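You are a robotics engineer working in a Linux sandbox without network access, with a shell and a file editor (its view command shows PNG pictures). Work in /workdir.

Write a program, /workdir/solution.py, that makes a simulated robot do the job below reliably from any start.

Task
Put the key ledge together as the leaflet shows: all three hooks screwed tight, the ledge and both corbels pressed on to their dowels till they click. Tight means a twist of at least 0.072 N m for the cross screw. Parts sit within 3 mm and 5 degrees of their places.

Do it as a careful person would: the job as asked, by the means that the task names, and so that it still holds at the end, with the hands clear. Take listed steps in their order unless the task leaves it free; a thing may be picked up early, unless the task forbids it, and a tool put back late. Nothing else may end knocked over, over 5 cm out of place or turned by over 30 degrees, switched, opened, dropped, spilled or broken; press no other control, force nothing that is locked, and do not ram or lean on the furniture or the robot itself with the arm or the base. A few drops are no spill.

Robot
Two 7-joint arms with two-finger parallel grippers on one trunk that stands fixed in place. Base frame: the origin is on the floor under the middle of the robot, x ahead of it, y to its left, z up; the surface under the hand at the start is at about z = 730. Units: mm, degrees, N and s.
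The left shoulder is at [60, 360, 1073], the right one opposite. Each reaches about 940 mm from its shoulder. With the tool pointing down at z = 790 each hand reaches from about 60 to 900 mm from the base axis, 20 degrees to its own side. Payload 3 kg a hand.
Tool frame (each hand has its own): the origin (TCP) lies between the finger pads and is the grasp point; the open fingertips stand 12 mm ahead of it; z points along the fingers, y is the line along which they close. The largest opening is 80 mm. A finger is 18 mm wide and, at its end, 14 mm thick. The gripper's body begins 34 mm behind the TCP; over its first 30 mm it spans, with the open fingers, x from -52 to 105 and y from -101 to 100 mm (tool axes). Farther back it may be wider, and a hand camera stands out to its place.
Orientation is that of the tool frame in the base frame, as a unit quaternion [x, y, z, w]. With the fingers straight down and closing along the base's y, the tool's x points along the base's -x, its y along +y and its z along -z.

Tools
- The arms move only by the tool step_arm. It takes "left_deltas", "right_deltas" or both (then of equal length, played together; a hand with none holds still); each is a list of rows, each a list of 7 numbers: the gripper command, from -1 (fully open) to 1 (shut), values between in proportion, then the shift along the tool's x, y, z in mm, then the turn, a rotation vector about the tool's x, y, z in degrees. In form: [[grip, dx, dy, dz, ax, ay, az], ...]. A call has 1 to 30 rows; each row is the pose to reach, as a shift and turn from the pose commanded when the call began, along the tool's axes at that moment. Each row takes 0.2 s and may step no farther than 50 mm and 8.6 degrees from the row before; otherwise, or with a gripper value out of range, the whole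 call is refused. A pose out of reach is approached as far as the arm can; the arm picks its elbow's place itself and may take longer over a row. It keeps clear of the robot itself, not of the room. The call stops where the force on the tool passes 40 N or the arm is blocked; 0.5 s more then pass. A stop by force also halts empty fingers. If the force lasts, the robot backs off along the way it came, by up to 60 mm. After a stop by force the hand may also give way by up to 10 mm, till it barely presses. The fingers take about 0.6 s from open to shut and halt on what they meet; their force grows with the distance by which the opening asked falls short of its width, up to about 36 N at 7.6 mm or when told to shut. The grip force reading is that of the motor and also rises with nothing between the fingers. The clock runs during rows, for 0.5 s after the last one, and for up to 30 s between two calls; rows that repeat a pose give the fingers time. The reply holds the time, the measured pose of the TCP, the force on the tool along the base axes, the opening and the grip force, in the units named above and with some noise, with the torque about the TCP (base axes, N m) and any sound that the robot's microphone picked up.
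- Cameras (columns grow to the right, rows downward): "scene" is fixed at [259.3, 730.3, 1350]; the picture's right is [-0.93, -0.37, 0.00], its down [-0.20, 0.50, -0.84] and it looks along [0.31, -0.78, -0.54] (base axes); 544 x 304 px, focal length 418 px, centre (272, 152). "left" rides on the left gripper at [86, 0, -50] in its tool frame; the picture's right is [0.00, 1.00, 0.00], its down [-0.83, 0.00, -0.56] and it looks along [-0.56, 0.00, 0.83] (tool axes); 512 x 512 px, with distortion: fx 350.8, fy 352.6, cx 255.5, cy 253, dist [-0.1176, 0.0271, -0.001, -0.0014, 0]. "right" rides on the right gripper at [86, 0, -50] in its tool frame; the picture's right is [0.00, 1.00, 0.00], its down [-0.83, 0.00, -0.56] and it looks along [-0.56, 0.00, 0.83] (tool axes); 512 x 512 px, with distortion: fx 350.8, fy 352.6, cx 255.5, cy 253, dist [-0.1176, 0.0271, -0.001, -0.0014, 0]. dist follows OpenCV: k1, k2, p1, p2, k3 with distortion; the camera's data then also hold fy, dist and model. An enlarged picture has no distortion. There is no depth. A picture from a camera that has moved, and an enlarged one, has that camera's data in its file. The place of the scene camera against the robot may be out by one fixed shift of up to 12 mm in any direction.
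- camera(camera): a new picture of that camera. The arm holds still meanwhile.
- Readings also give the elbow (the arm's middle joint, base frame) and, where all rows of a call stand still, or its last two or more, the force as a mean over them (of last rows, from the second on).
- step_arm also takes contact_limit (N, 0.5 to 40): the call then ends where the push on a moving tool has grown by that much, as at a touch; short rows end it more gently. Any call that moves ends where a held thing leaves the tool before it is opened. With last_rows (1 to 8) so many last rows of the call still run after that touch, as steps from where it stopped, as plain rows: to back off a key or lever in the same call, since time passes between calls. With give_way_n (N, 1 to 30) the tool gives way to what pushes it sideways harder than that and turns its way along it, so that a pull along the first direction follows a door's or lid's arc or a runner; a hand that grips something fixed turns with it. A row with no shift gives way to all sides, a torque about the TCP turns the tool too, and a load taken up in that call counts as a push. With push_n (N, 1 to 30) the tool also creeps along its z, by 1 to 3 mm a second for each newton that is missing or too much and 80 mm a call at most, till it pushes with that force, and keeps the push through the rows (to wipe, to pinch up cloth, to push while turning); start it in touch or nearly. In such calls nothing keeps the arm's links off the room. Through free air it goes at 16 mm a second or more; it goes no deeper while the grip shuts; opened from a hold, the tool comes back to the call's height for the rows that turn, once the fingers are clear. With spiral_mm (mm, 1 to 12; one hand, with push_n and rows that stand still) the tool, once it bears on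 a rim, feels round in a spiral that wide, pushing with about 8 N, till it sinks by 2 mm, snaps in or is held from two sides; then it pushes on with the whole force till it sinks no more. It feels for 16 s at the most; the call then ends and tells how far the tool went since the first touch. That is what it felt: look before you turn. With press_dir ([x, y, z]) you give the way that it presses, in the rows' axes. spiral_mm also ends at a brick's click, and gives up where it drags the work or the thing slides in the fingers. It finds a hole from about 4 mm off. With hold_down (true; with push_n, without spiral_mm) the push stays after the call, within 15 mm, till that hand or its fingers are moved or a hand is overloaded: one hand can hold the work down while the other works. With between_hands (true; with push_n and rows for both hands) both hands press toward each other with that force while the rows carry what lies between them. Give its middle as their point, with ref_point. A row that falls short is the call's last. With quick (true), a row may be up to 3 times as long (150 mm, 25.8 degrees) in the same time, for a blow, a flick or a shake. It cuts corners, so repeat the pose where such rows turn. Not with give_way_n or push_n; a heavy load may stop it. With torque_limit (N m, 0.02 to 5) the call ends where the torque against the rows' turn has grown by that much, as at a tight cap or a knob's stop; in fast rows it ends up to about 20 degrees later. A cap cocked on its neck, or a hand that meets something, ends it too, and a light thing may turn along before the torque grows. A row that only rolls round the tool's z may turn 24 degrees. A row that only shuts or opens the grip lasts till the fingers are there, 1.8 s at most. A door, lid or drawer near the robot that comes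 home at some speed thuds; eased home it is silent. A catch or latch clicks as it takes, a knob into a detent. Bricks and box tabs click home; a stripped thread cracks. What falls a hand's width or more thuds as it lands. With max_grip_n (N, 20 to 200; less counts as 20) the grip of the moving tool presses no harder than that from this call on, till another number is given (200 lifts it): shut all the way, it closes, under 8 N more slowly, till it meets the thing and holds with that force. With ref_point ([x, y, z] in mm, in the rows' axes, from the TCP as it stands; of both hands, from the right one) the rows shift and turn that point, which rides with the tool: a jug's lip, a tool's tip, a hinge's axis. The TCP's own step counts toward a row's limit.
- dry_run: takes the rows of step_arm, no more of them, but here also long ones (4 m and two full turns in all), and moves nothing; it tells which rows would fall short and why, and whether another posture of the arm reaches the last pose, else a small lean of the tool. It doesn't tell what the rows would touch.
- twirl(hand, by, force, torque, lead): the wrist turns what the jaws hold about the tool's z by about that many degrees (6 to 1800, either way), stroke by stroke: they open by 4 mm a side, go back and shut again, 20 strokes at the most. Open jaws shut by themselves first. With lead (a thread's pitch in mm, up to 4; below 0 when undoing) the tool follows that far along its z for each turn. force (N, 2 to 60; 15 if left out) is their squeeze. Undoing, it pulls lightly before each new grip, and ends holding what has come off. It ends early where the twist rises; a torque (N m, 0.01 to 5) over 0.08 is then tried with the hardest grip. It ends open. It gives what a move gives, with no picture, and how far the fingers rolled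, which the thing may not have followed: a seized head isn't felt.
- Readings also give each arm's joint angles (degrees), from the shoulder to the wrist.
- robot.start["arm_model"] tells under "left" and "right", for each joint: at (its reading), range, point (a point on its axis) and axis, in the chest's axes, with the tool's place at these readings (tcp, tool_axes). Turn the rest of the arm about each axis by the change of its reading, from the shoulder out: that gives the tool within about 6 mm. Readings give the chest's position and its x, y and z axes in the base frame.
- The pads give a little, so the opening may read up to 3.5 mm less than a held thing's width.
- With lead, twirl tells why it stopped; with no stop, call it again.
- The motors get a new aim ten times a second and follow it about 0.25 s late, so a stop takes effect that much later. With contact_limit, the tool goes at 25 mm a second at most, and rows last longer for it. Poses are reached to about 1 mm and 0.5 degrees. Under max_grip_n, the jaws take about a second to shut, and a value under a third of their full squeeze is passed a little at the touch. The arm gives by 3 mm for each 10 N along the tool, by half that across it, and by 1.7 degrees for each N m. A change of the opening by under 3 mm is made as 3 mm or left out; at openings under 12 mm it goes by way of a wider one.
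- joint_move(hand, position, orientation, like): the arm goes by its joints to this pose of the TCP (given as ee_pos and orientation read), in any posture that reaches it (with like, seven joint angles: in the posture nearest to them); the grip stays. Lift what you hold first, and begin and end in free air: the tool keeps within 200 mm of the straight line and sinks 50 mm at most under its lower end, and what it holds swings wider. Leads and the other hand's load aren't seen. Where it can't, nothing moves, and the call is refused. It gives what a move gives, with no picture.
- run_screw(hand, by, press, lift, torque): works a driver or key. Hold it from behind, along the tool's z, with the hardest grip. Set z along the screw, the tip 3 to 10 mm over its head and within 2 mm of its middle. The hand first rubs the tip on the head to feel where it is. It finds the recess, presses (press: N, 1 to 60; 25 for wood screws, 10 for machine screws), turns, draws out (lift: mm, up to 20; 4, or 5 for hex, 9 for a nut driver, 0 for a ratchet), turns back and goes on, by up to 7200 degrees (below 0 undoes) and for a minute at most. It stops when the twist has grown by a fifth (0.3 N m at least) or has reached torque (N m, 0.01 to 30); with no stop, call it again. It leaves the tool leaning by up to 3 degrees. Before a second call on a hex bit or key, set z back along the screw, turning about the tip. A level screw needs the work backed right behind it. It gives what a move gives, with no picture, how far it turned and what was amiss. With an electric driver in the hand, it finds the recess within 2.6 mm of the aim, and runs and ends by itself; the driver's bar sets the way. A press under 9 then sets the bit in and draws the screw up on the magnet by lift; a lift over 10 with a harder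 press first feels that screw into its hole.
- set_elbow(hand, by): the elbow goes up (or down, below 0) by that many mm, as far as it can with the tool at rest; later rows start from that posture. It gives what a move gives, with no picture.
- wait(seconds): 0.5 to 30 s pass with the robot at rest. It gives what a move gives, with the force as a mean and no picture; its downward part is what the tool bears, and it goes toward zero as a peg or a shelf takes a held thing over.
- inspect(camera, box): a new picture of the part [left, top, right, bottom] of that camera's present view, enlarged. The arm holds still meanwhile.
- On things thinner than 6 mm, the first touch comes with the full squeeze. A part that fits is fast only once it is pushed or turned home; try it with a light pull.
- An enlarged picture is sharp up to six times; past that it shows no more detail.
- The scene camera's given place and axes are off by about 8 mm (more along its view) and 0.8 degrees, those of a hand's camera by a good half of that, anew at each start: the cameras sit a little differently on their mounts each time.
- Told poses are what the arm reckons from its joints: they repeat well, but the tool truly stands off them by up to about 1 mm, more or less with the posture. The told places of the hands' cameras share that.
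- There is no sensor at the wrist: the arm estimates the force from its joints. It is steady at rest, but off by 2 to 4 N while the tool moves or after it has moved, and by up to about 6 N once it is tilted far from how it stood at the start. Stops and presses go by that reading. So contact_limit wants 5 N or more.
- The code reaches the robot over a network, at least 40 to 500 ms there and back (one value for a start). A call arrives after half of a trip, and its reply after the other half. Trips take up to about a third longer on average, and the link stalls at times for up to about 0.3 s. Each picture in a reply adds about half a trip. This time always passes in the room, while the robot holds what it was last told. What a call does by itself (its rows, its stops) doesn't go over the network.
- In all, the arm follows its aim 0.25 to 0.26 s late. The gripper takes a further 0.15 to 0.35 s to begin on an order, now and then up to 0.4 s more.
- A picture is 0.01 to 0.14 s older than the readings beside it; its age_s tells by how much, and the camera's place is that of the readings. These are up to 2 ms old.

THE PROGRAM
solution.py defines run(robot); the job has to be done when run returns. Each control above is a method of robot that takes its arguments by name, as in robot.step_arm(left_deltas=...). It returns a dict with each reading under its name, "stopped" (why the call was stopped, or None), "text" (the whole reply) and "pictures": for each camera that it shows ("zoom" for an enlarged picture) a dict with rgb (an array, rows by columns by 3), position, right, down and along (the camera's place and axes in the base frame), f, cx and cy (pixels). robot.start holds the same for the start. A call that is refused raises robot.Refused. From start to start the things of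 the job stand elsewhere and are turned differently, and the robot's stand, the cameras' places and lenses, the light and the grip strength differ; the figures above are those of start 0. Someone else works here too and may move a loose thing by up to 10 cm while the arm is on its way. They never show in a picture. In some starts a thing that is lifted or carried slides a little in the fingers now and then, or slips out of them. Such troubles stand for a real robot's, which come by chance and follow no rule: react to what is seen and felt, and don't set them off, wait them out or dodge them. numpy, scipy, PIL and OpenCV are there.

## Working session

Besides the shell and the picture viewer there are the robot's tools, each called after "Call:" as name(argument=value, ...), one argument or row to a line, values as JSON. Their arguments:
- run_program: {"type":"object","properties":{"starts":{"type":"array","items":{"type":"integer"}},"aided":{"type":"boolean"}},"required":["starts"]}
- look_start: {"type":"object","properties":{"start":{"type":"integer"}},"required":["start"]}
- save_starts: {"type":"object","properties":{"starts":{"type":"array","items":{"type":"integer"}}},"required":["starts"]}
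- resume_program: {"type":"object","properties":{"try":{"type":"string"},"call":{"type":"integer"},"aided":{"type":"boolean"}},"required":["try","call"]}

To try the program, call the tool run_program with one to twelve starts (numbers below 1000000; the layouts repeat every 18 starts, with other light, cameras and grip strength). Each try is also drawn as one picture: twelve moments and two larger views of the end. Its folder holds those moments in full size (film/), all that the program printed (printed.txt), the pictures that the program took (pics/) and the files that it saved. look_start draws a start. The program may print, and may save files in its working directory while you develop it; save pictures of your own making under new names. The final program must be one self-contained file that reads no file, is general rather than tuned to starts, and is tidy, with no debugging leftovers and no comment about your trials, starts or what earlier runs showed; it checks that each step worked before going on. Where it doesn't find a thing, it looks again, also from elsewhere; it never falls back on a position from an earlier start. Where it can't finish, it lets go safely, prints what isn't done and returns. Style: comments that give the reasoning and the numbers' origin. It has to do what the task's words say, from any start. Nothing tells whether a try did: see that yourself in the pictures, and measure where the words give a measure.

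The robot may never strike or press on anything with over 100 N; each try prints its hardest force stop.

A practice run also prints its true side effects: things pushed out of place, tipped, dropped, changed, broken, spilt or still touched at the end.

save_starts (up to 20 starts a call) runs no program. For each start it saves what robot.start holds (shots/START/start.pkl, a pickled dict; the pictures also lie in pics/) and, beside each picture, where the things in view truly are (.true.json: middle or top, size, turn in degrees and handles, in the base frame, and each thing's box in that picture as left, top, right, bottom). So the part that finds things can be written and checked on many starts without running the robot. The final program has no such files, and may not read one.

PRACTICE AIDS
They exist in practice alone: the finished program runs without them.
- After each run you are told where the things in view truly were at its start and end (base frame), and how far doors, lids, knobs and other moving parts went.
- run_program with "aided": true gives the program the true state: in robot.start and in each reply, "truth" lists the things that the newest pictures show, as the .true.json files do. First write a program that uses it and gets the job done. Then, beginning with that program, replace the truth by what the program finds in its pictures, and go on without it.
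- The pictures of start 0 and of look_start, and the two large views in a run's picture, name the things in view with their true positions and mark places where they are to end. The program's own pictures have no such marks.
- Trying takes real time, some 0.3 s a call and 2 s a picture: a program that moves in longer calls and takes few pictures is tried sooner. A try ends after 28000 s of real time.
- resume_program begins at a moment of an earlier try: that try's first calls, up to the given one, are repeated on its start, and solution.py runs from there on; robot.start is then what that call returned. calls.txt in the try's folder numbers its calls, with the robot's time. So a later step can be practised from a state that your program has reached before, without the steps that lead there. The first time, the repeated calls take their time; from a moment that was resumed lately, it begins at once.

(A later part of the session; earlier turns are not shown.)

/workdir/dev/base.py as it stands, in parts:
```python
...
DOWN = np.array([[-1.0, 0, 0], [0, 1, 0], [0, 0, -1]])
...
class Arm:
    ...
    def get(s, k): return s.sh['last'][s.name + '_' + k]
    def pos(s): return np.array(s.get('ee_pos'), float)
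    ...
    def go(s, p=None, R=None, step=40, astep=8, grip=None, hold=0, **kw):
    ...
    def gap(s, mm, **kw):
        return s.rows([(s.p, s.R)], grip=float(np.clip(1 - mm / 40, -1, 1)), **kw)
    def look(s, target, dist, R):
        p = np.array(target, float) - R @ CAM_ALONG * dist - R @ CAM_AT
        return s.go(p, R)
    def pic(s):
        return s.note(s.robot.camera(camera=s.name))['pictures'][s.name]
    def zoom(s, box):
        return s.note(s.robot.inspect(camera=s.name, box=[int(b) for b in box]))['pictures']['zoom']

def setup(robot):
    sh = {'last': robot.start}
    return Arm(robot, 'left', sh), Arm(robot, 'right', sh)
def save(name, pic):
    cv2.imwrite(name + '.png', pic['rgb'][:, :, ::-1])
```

Call:
run_program(
  starts=[0],
  aided=true,
)

```text
start 0: the program ran to its end; ended at 19 s after 26 calls; force stops 0; side effects: none; picture: runs/003_start0/film.png
truly, at the start (base frame, mm): key hook middle [478.0, 96.0, 757.0], turned -98.0 degrees; key hook middle [504.0, 221.0, 758.0], turned 64.0 degrees; key hook middle [499.0, 48.0, 758.0], turned 105.0 degrees; cross screw middle [594.0, 254.0, 749.0], turned -179.0 degrees; ledge middle [765.0, -33.0, 772.0], turned -90.0 degrees; cross screw middle [554.0, -62.0, 749.0], turned 174.0 degrees; corbel middle [701.0, 232.0, 765.0], turned -90.0 degrees; corbel middle [743.0, 293.0, 765.0], turned -65.0 degrees; cross screw middle [494.0, -161.0, 749.0], turned -174.0 degrees; cross screwdriver middle [640.0, -323.0, 753.0], turned 0.0 degrees; back board middle [645.0, -33.0, 753.0], turned -90.0 degrees; blue work board middle [640.0, -33.0, 741.0], turned -90.0 degrees; leaflet middle [927.0, -114.0, 863.0], turned -92.0 degrees
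truly, at the end (base frame, mm): key hook middle [478.0, 96.0, 757.0], turned -98.0 degrees; key hook middle [504.0, 221.0, 758.0], turned 64.0 degrees; key hook middle [499.0, 48.0, 758.0], turned 105.0 degrees; cross screw middle [594.0, 254.0, 749.0], turned -179.0 degrees; ledge middle [765.0, -33.0, 772.0], turned -90.0 degrees; cross screw middle [554.0, -62.0, 749.0], turned 174.0 degrees; corbel middle [701.0, 232.0, 765.0], turned -90.0 degrees; corbel middle [743.0, 293.0, 765.0], turned -65.0 degrees; cross screw middle [494.0, -161.0, 749.0], turned -174.0 degrees; blue work board middle [640.0, -33.0, 741.0], turned -90.0 degrees; back board middle [645.0, -33.0, 753.0], turned -90.0 degrees; cross screwdriver middle [640.0, -323.0, 753.0], turned 0.0 degrees; leaflet middle [927.0, -114.0, 863.0], turned -92.0 degrees
0.0, -33.0, 741.0], 'size': [680.0, 310.0, 22.0], 'yaw': -90.0, 'tilt': 0, 'foot_top_z': [730.0, 752.0]}, {'name': 'leaflet', 'centre': [927.0, -114.0, 863.0], 'size': [420.0, 193.0, 265.0], 'yaw': -92.0, 'tilt': 0, 'foot_top_z': [730.0, 995.0]}]
['Refused', 'start']
time: 1.6
left_ee_pos: [454.7, 251.3, 1078.9]
left_orientation: [0.0, 1.0, 0.0, 0.0]
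left_force: [-0.3, -0.7, 0.5]
left_torque: [-0.03, -0.01, -0.11]
left_finger_gap: 80.0
left_finger_force: 0.0
left_joint angles: [6.0, -24.8, 8.7, 142.7, 4.1, 61.9, 11.9]
left_elbow: [1.0, 354.0, 1394.0]
right_ee_pos: [674.2, -113.9, 1079.2]
right_orientation: [0.002, 0.985, 0.0, 0.17]
right_force: [-0.4, -2.0, -0.7]
right_torque: [0.16, 0.13, 0.19]
right_finger_gap: 80.0
right_finger_force: 0.1
right_joint angles: [15.3, 10.9, 8.3, 108.9, -13.6, 42.9, 32.0]
right_elbow: [192.0, -311.8, 1368.0]
right joints allow a turn about the tool's z of: [90.0, -260.0]
chest position: [0.1, -0.3, 1073.1]
chest axes: [[1.0, 0.0, 0.0], [0.0, 1.0, 0.0002], [0.0, -0.0002, 1.0]]
dict_keys(['stopped', 'text', 'time', 'left_ee_pos', 'left_orientation', 'left_force', 'left_torque', 'left_finger_gap', 'left_finger_force', 'left_joint angles', 'left_elbow', 'right_ee_pos', 'right_orientation', 'right_force', 'right_torque', 'right_finger_gap', 'right_finger_force', 'right_joint angles', 'right_elbow', "right joints allow a turn about the tool's z of", 'chest position', 'chest axes', 'truth', 'pictures']) dict_keys([])
{'position': array([ 576.6, -113.6, 1097.8]), 'right': array([8.0e-04, 1.0e+00, 2.1e-03]), 'down': array([ 0.5893, -0.0023,  0.808 ]), 'along': array([ 8.080e-01,  6.000e-04, -5.893e-01]), 'f': 973.7, 'cx': -95.9, 'cy': 42.3, 'age_s': 0.069, 'rgb': (512, 512, 3)}
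time: 18.7
left_ee_pos: [480.4, 94.7, 873.5]
left_orientation: [0.574, 0.819, 0.001, -0.002]
left_force: [0.3, -0.7, 0.2]
left_torque: [0.11, 0.06, -0.04]
left_finger_gap: 80.0
left_finger_force: 0.0
left_joint angles: [4.3, 12.5, 27.0, 137.7, -11.0, 31.7, -29.8]
left_elbow: [196.8, 312.0, 1366.0]
right_ee_pos: [489.6, -161.2, 835.8]
right_orientation: [0.0, 1.0, 0.0, -0.001]
right_force: [0.3, 0.4, -0.8]
right_torque: [-0.11, 0.19, -0.13]
right_finger_gap: 80.0
right_finger_force: 0.1
right_joint angles: [14.2, 13.9, 9.8, 142.4, -5.6, 24.1, 28.8]
right_elbow: [207.1, -308.0, 1360.0]
left joints allow a turn about the tool's z of: [210.0, -150.0]
chest position: [0.0, -0.1, 1073.1]
chest axes: [[1.0, 0.0001, 0.0001], [-0.0001, 1.0, 0.0], [-0.0001, 0.0, 1.0]]
```

```bash
cd /workdir; ls runs/003_start0 runs/003_start0/pics; cat runs/003_start0/calls.txt; cat > dev/mont.py <<'E'
import sys
from PIL import Image, ImageDraw
out=sys.argv[1]; n=int(sys.argv[2]); fs=sys.argv[3:]
rot=False
if fs[0]=='-r': rot=True; fs=fs[1:]
ims=[Image.open(f).convert('RGB') for f in fs]
if rot: ims=[i.rotate(180) for i in ims]
w=max(i.width for i in ims); h=max(i.height for i in ims)
W=Image.new('RGB',(w*n,h*((len(ims)+n-1)//n)))
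d=ImageDraw.Draw(W)
for k,i in enumerate(ims):
    W.paste(i,(w*(k%n),h*(k//n))); d.text((w*(k%n)+3,h*(k//n)+3),fs[k].split('/')[-1],fill=(255,0,255))
W.save(out)
E
python3 dev/mont.py dev/m.png 3 -r $(ls runs/003_start0/pics/*zoom*.png | head -6 | tac)
```

```text
runs/003_start0:
calls.txt
film
film.png
pics
printed.txt
solution.py

runs/003_start0/pics:
000_left.json
000_left.png
000_right.json
000_right.png
000_scene.json
000_scene.png
002_right.json
002_right.png
003_zoom.json
003_zoom.png
004_zoom.json
004_zoom.png
005_zoom.json
005_zoom.png
006_zoom.json
006_zoom.png
007_zoom.json
007_zoom.png
008_zoom.json
008_zoom.png
010_right.json
010_right.png
013_right.json
013_right.png
015_right.json
015_right.png
016_zoom.json
016_zoom.png
018_left.json
018_left.png
019_zoom.json
019_zoom.png
022_left.json
022_left.png
024_left.json
024_left.png
026_left.json
026_left.png
029_left.json
029_left.png
1 1.6 s step_arm
2 1.7 s camera
3 1.9 s inspect
4 2.0 s inspect
5 2.1 s inspect
6 2.3 s inspect
7 2.4 s inspect
8 2.6 s inspect
9 4.2 s step_arm
10 4.3 s camera
11 6.0 s step_arm
12 6.1 s camera
13 8.1 s step_arm
14 8.2 s camera
15 8.3 s inspect
16 10.3 s step_arm
17 10.4 s camera
18 10.6 s inspect
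19 12.4 s step_arm
20 12.6 s camera
21 15.0 s step_arm
22 15.1 s camera
23 16.8 s step_arm
24 16.9 s camera
25 18.7 s step_arm
26 18.8 s camera
```

View /workdir/dev/m.png

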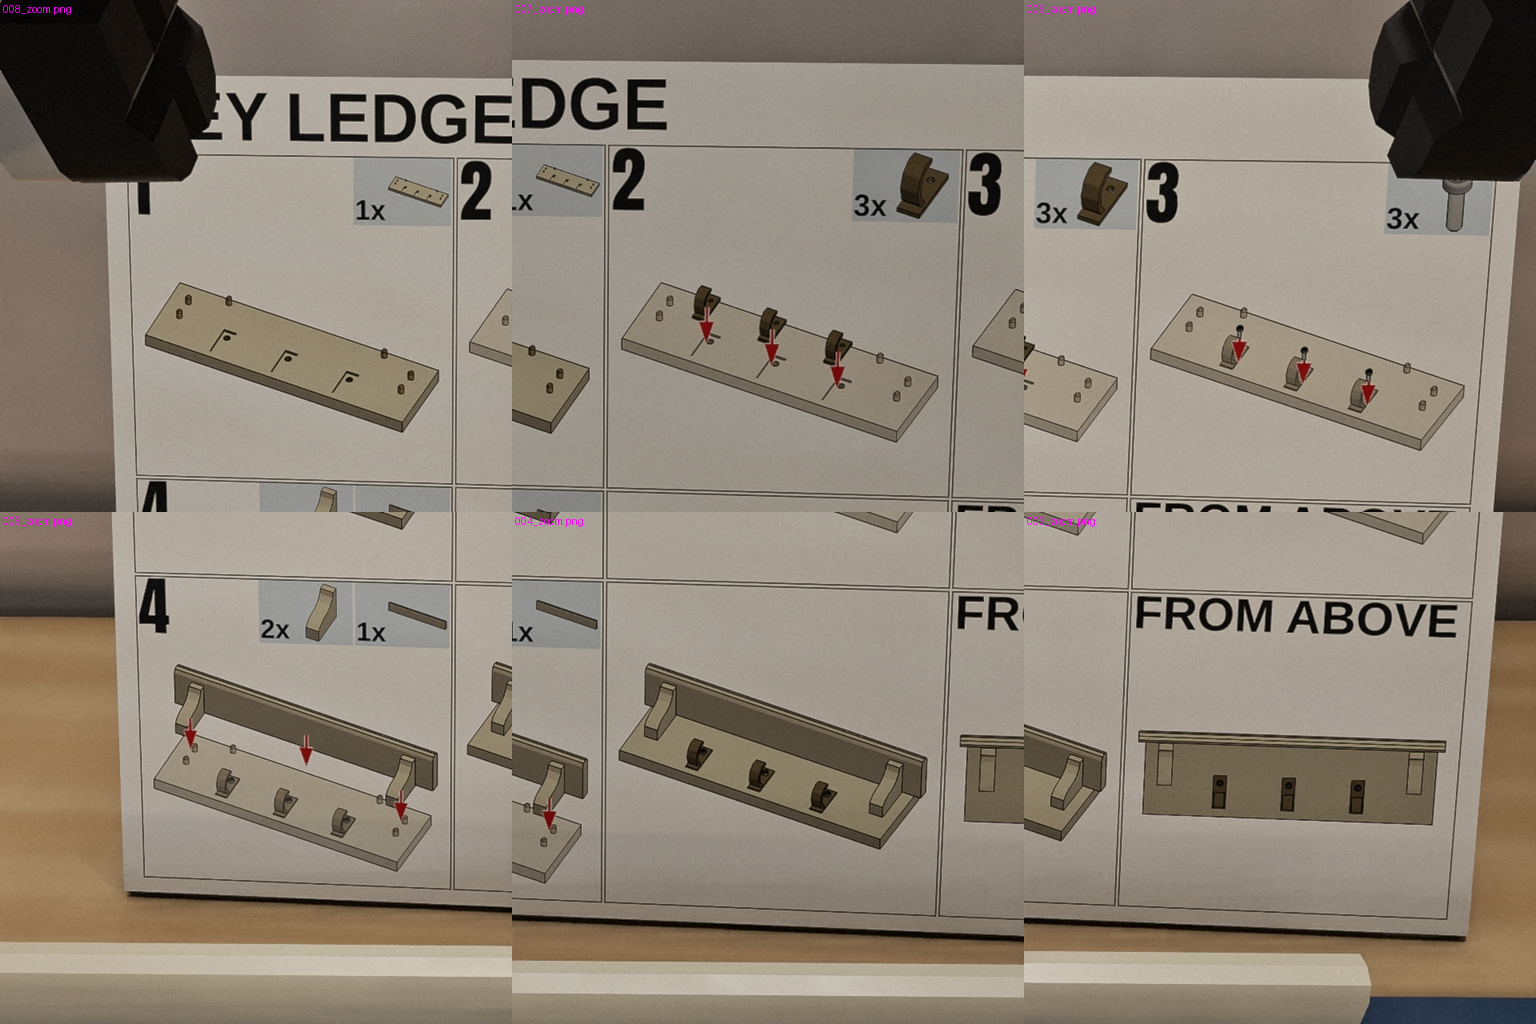

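```bash
cd /workdir; P=runs/003_start0/pics; python3 dev/mont.py dev/m.png 3 -r $P/010_right.png $P/013_right.png $P/015_right.png $P/016_zoom.png $P/018_left.png $P/019_zoom.png $P/022_left.png $P/024_left.png $P/026_left.png $P/029_left.png
```

```text
(no output)
```

View /workdir/dev/m.png

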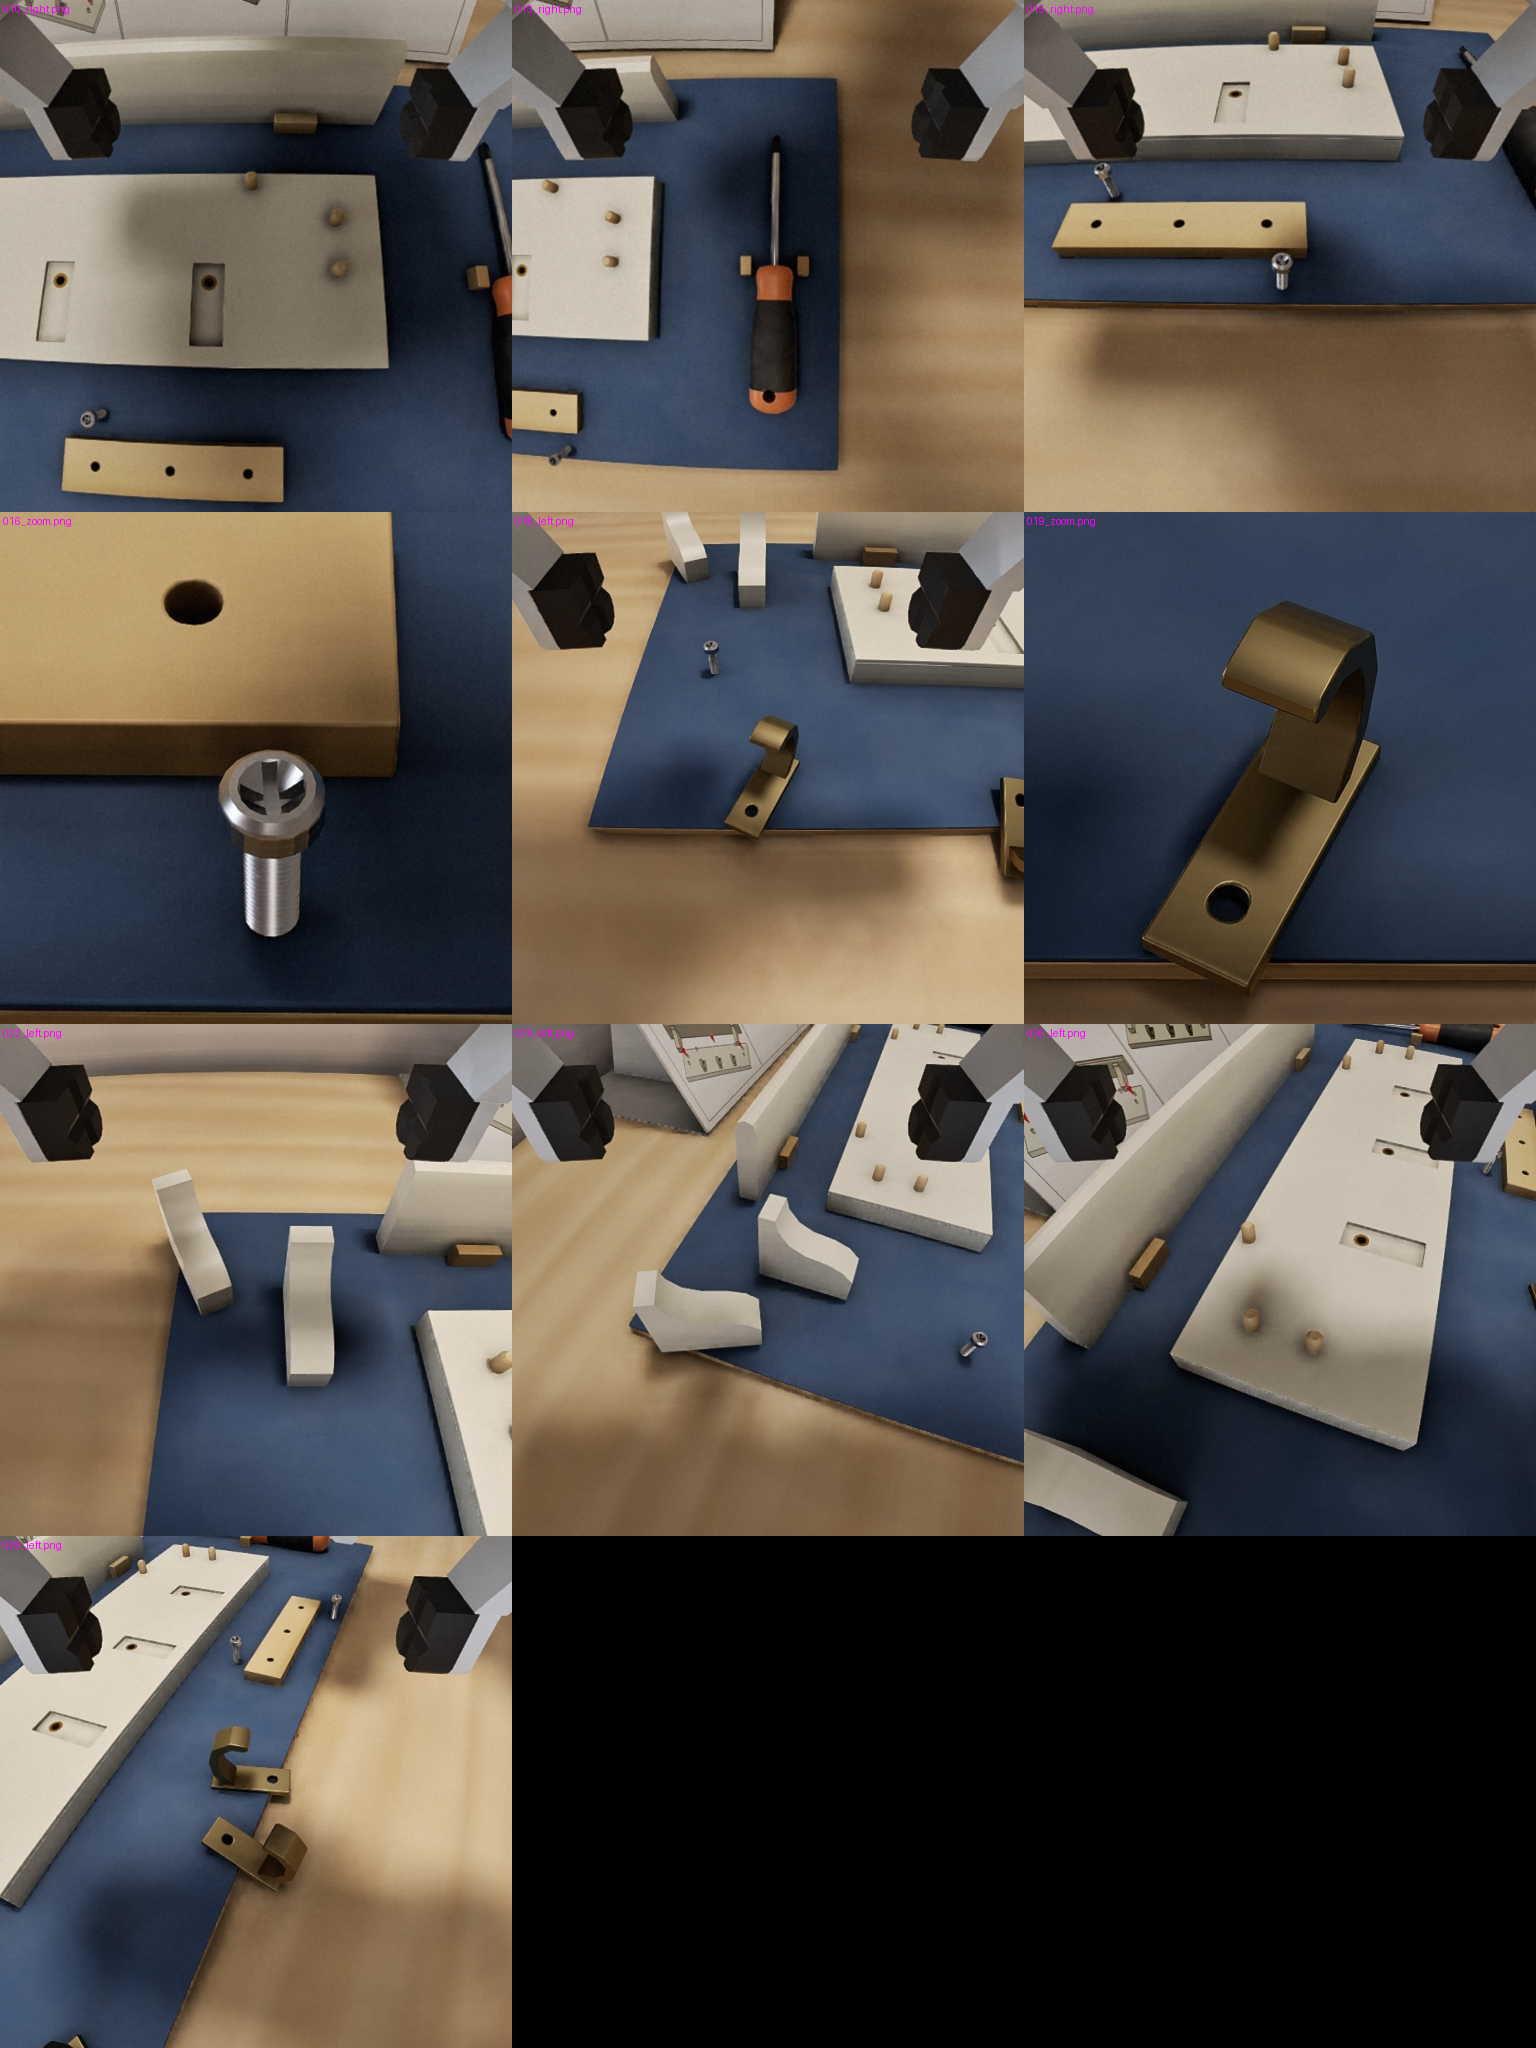

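View /workdir/runs/003_start0/film.png

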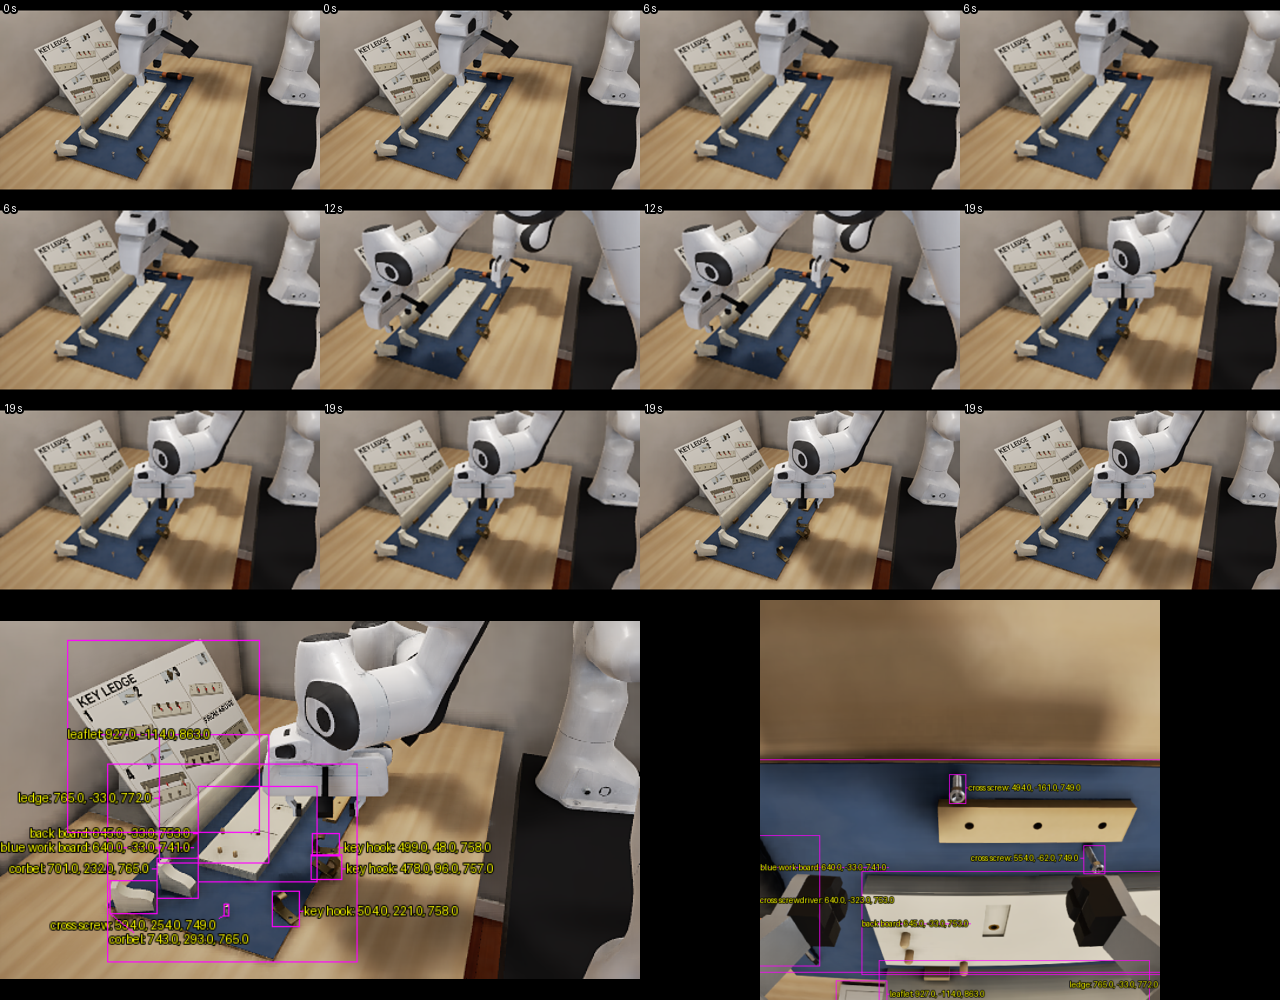

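```bash
cd /workdir; cat > dev/t2.py <<'E'
def run(robot):
    L, R = setup(robot)
    def zs(A, half): return A.zoom((256-half,253-half,256+half,253+half))
    R.go([450,-400,1050])
    for yaw,tilt in [(0,25),(0,0),(-45,0),(-90,0),(-135,0),(-90,20),(45,0),(90,0),(60,20)]:
        Rm = rot('z',yaw)@rot('y',tilt)@DOWN
        L.look([645,60,756], 260, Rm); L.pic(); zs(L,128)
        print(yaw,tilt,L.get('joint angles'), L.pos()-L.p)
    L.go(R=DOWN)
    L.go([560,40,830],DOWN)
    for g in (80,40,0):
        L.gap(g); L.gap(g); L.pic()
        if g==80: L.zoom((0,330,170,500)); L.zoom((342,330,512,500))
        if g==0: L.zoom((156,310,356,510))
    L.gap(80)
    L.go([560,200,900])
    # hook side views
    for yaw,tilt in [(-26,-25),(-26,0),(64,0),(-116,0),(-116,30)]:
        Rm = rot('z',yaw)@rot('y',tilt)@DOWN
        L.look([504,221,758], 190, Rm); zs(L,70)
    for yaw,tilt in [(-90,-25),(-90,10),(0,0),(0,30),(80,-10)]:
        Rm = rot('z',yaw)@rot('y',tilt)@DOWN
        L.look([701,232,765], 220, Rm); zs(L,70)
    L.look([765,150,772], 250, rot('z',-90)@rot('y',-25)@DOWN); zs(L,128); L.pic()
    L.look([765,120,772], 250, rot('y',30)@DOWN); zs(L,128)
    L.go([450,400,1050],DOWN)
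    for yaw,tilt in [(0,30),(0,0),(90,0),(90,30),(-60,0)]:
        Rm = rot('z',yaw)@rot('y',tilt)@DOWN
        R.look([640,-323,753], 280, Rm); zs(R,160)
    R.look([730,-323,753], 170, rot('z',90)@DOWN); zs(R,64)
    for yaw,tilt in [(0,30),(0,0),(90,0),(45,0),(-60,0)]:
        Rm = rot('z',yaw)@rot('y',tilt)@DOWN
        R.look([610,-130,756], 280, Rm); R.pic(); zs(R,128)
    R.look([494,-161,749], 170, rot('y',-25)@DOWN); zs(R,43)
    R.look([640,-123,756], 150, rot('y',20)@DOWN); zs(R,80)
E
cat dev/base.py dev/t2.py > solution.py
```

```text
(no output)
```

Call:
run_program(
  starts=[0],
)

```text
start 0: the program ran to its end; ended at 117 s after 103 calls; force stops 0; side effects: none; picture: runs/004_start0/film.png
truly, at the start (base frame, mm): key hook middle [478.0, 96.0, 757.0], turned -98.0 degrees; key hook middle [504.0, 221.0, 758.0], turned 64.0 degrees; key hook middle [499.0, 48.0, 758.0], turned 105.0 degrees; cross screw middle [594.0, 254.0, 749.0], turned -179.0 degrees; ledge middle [765.0, -33.0, 772.0], turned -90.0 degrees; cross screw middle [554.0, -62.0, 749.0], turned 174.0 degrees; corbel middle [701.0, 232.0, 765.0], turned -90.0 degrees; corbel middle [743.0, 293.0, 765.0], turned -65.0 degrees; cross screw middle [494.0, -161.0, 749.0], turned -174.0 degrees; cross screwdriver middle [640.0, -323.0, 753.0], turned 0.0 degrees; back board middle [645.0, -33.0, 753.0], turned -90.0 degrees; blue work board middle [640.0, -33.0, 741.0], turned -90.0 degrees; leaflet middle [927.0, -114.0, 863.0], turned -92.0 degrees
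truly, at the end (base frame, mm): key hook middle [478.0, 96.0, 757.0], turned -98.0 degrees; key hook middle [504.0, 221.0, 758.0], turned 64.0 degrees; key hook middle [499.0, 48.0, 758.0], turned 105.0 degrees; cross screw middle [594.0, 254.0, 749.0], turned -179.0 degrees; ledge middle [765.0, -33.0, 772.0], turned -90.0 degrees; cross screw middle [554.0, -62.0, 749.0], turned 174.0 degrees; corbel middle [701.0, 232.0, 765.0], turned -90.0 degrees; corbel middle [743.0, 293.0, 765.0], turned -65.0 degrees; cross screw middle [494.0, -161.0, 749.0], turned -174.0 degrees; back board middle [645.0, -33.0, 753.0], turned -90.0 degrees; blue work board middle [640.0, -33.0, 741.0], turned -90.0 degrees; cross screwdriver middle [640.0, -323.0, 753.0], turned 0.0 degrees; leaflet middle [927.0, -114.0, 863.0], turned -92.0 degrees
0 25 [14.9, 46.7, 13.5, 68.1, 0.9, 88.5, 26.2] [-0.5914497  -1.         -0.01702462]
0 0 [17.9, 20.6, 12.4, 114.7, -6.3, 45.3, 33.9] [0.116 0.7   0.376]
-45 0 [8.4, 20.5, 17.7, 115.7, -9.1, 45.1, -13.6] [-0.16227942  0.26227942 -0.324     ]
-90 0 [0.9, 26.4, 23.3, 107.8, -13.5, 48.7, -59.1] [-0.4   -0.016  0.376]
-135 0 [-2.5, 35.6, 29.4, 95.2, -20.4, 54.8, -100.7] [ 0.06227942  0.56227942 -0.124     ]
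-90 20 [17.9, 34.7, 16.9, 89.8, -27.8, 70.7, -44.4] [0.3        0.27914182 0.00751476]
45 0 [30.2, 25.9, 2.2, 105.7, -0.9, 48.5, 77.9] [ 0.13772058 -0.56227942  0.276     ]
90 0 [36.3, 33.5, -5.5, 93.3, 3.9, 53.7, 119.5] [-0.5   -0.184 -0.324]
60 20 [17.0, 29.1, 6.6, 99.4, 20.1, 55.6, 70.8] [-0.13957091  0.03146118 -0.19248524]
```

```bash
cd /workdir; ls runs; ls runs/004*/pics/*.png | xargs -n1 basename | tr '\n' ' '
```

```text
002_start1
003_start0
004_start0
000_left.png 000_right.png 000_scene.png 003_left.png 004_zoom.png 007_left.png 008_zoom.png 010_left.png 011_zoom.png 013_left.png 014_zoom.png 017_left.png 018_zoom.png 020_left.png 021_zoom.png 024_left.png 025_zoom.png 027_left.png 028_zoom.png 030_left.png 031_zoom.png 037_left.png 038_zoom.png 039_zoom.png 043_left.png 046_left.png 047_zoom.png 052_zoom.png 054_zoom.png 057_zoom.png 061_zoom.png 063_zoom.png 065_zoom.png 068_zoom.png 070_zoom.png 073_zoom.png 075_zoom.png 079_zoom.png 080_left.png 082_zoom.png 086_zoom.png 088_zoom.png 091_zoom.png 093_zoom.png 096_zoom.png 098_zoom.png 101_right.png 102_zoom.png 104_right.png 105_zoom.png 108_right.png 109_zoom.png 111_right.png 112_zoom.png 115_right.png 116_zoom.png 118_zoom.png 121_zoom.png 
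```

```bash
cd /workdir; P=runs/004_start0/pics; python3 dev/mont.py dev/m.png 3 $P/037_left.png $P/038_zoom.png $P/039_zoom.png $P/043_left.png $P/046_left.png $P/047_zoom.png;  python3 dev/mont.py dev/m2.png 3 -r $P/052_zoom.png $P/054_zoom.png $P/057_zoom.png $P/061_zoom.png $P/063_zoom.png $P/065_zoom.png $P/068_zoom.png $P/070_zoom.png $P/075_zoom.png
```

```text
(no output)
```

View /workdir/dev/m.png

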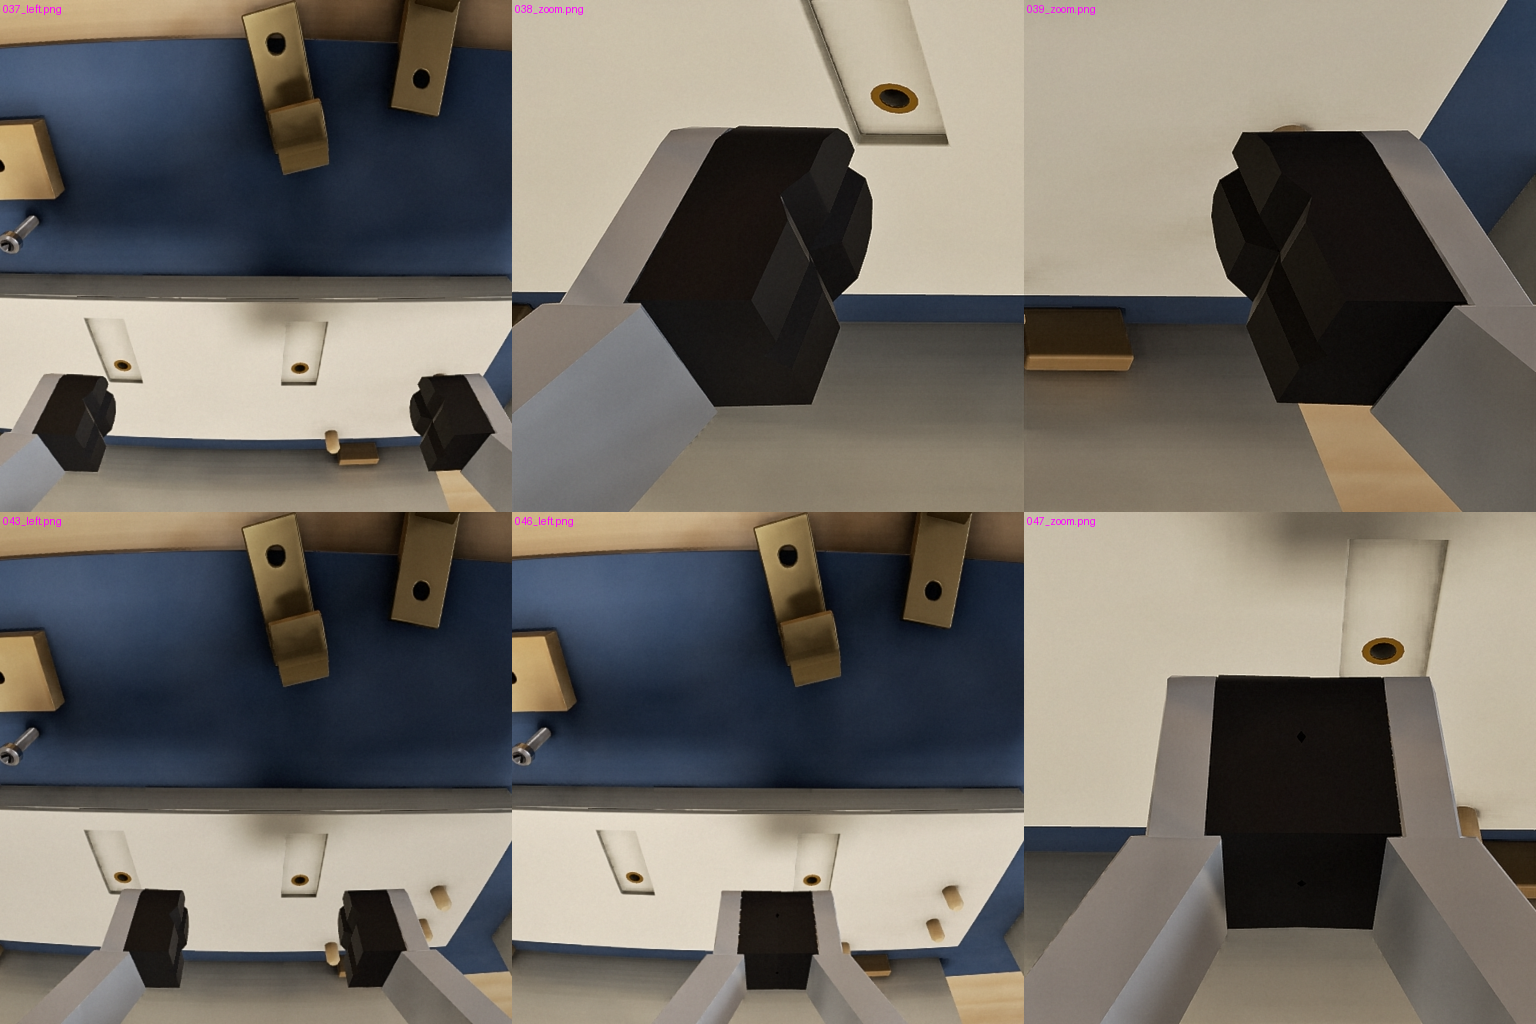

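View /workdir/dev/m2.png

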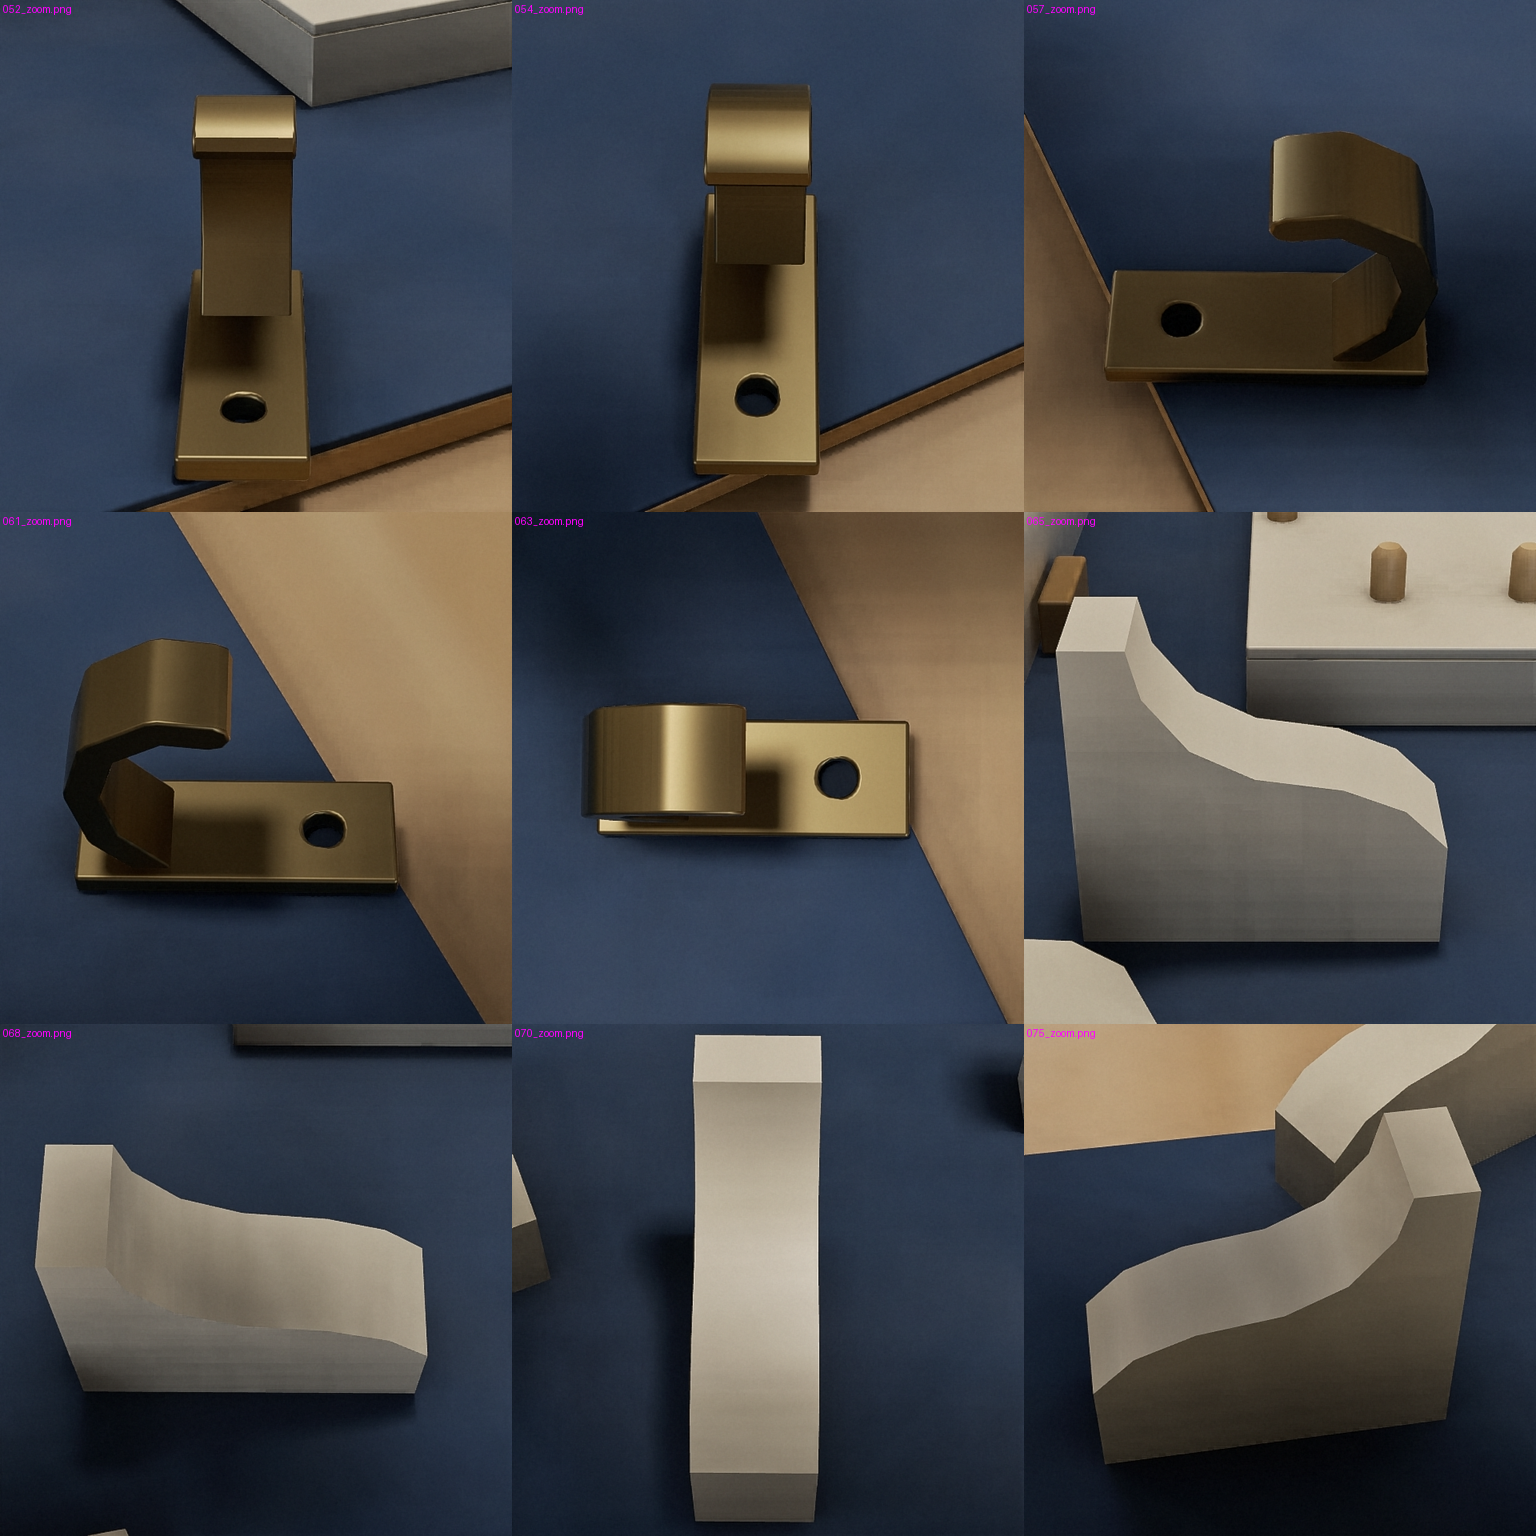

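```bash
cd /workdir; P=runs/004_start0/pics; python3 dev/mont.py dev/m.png 3 -r $P/079_zoom.png $P/082_zoom.png $P/086_zoom.png $P/091_zoom.png $P/093_zoom.png $P/098_zoom.png $P/102_zoom.png $P/118_zoom.png $P/121_zoom.png
```

```text
(no output)
```

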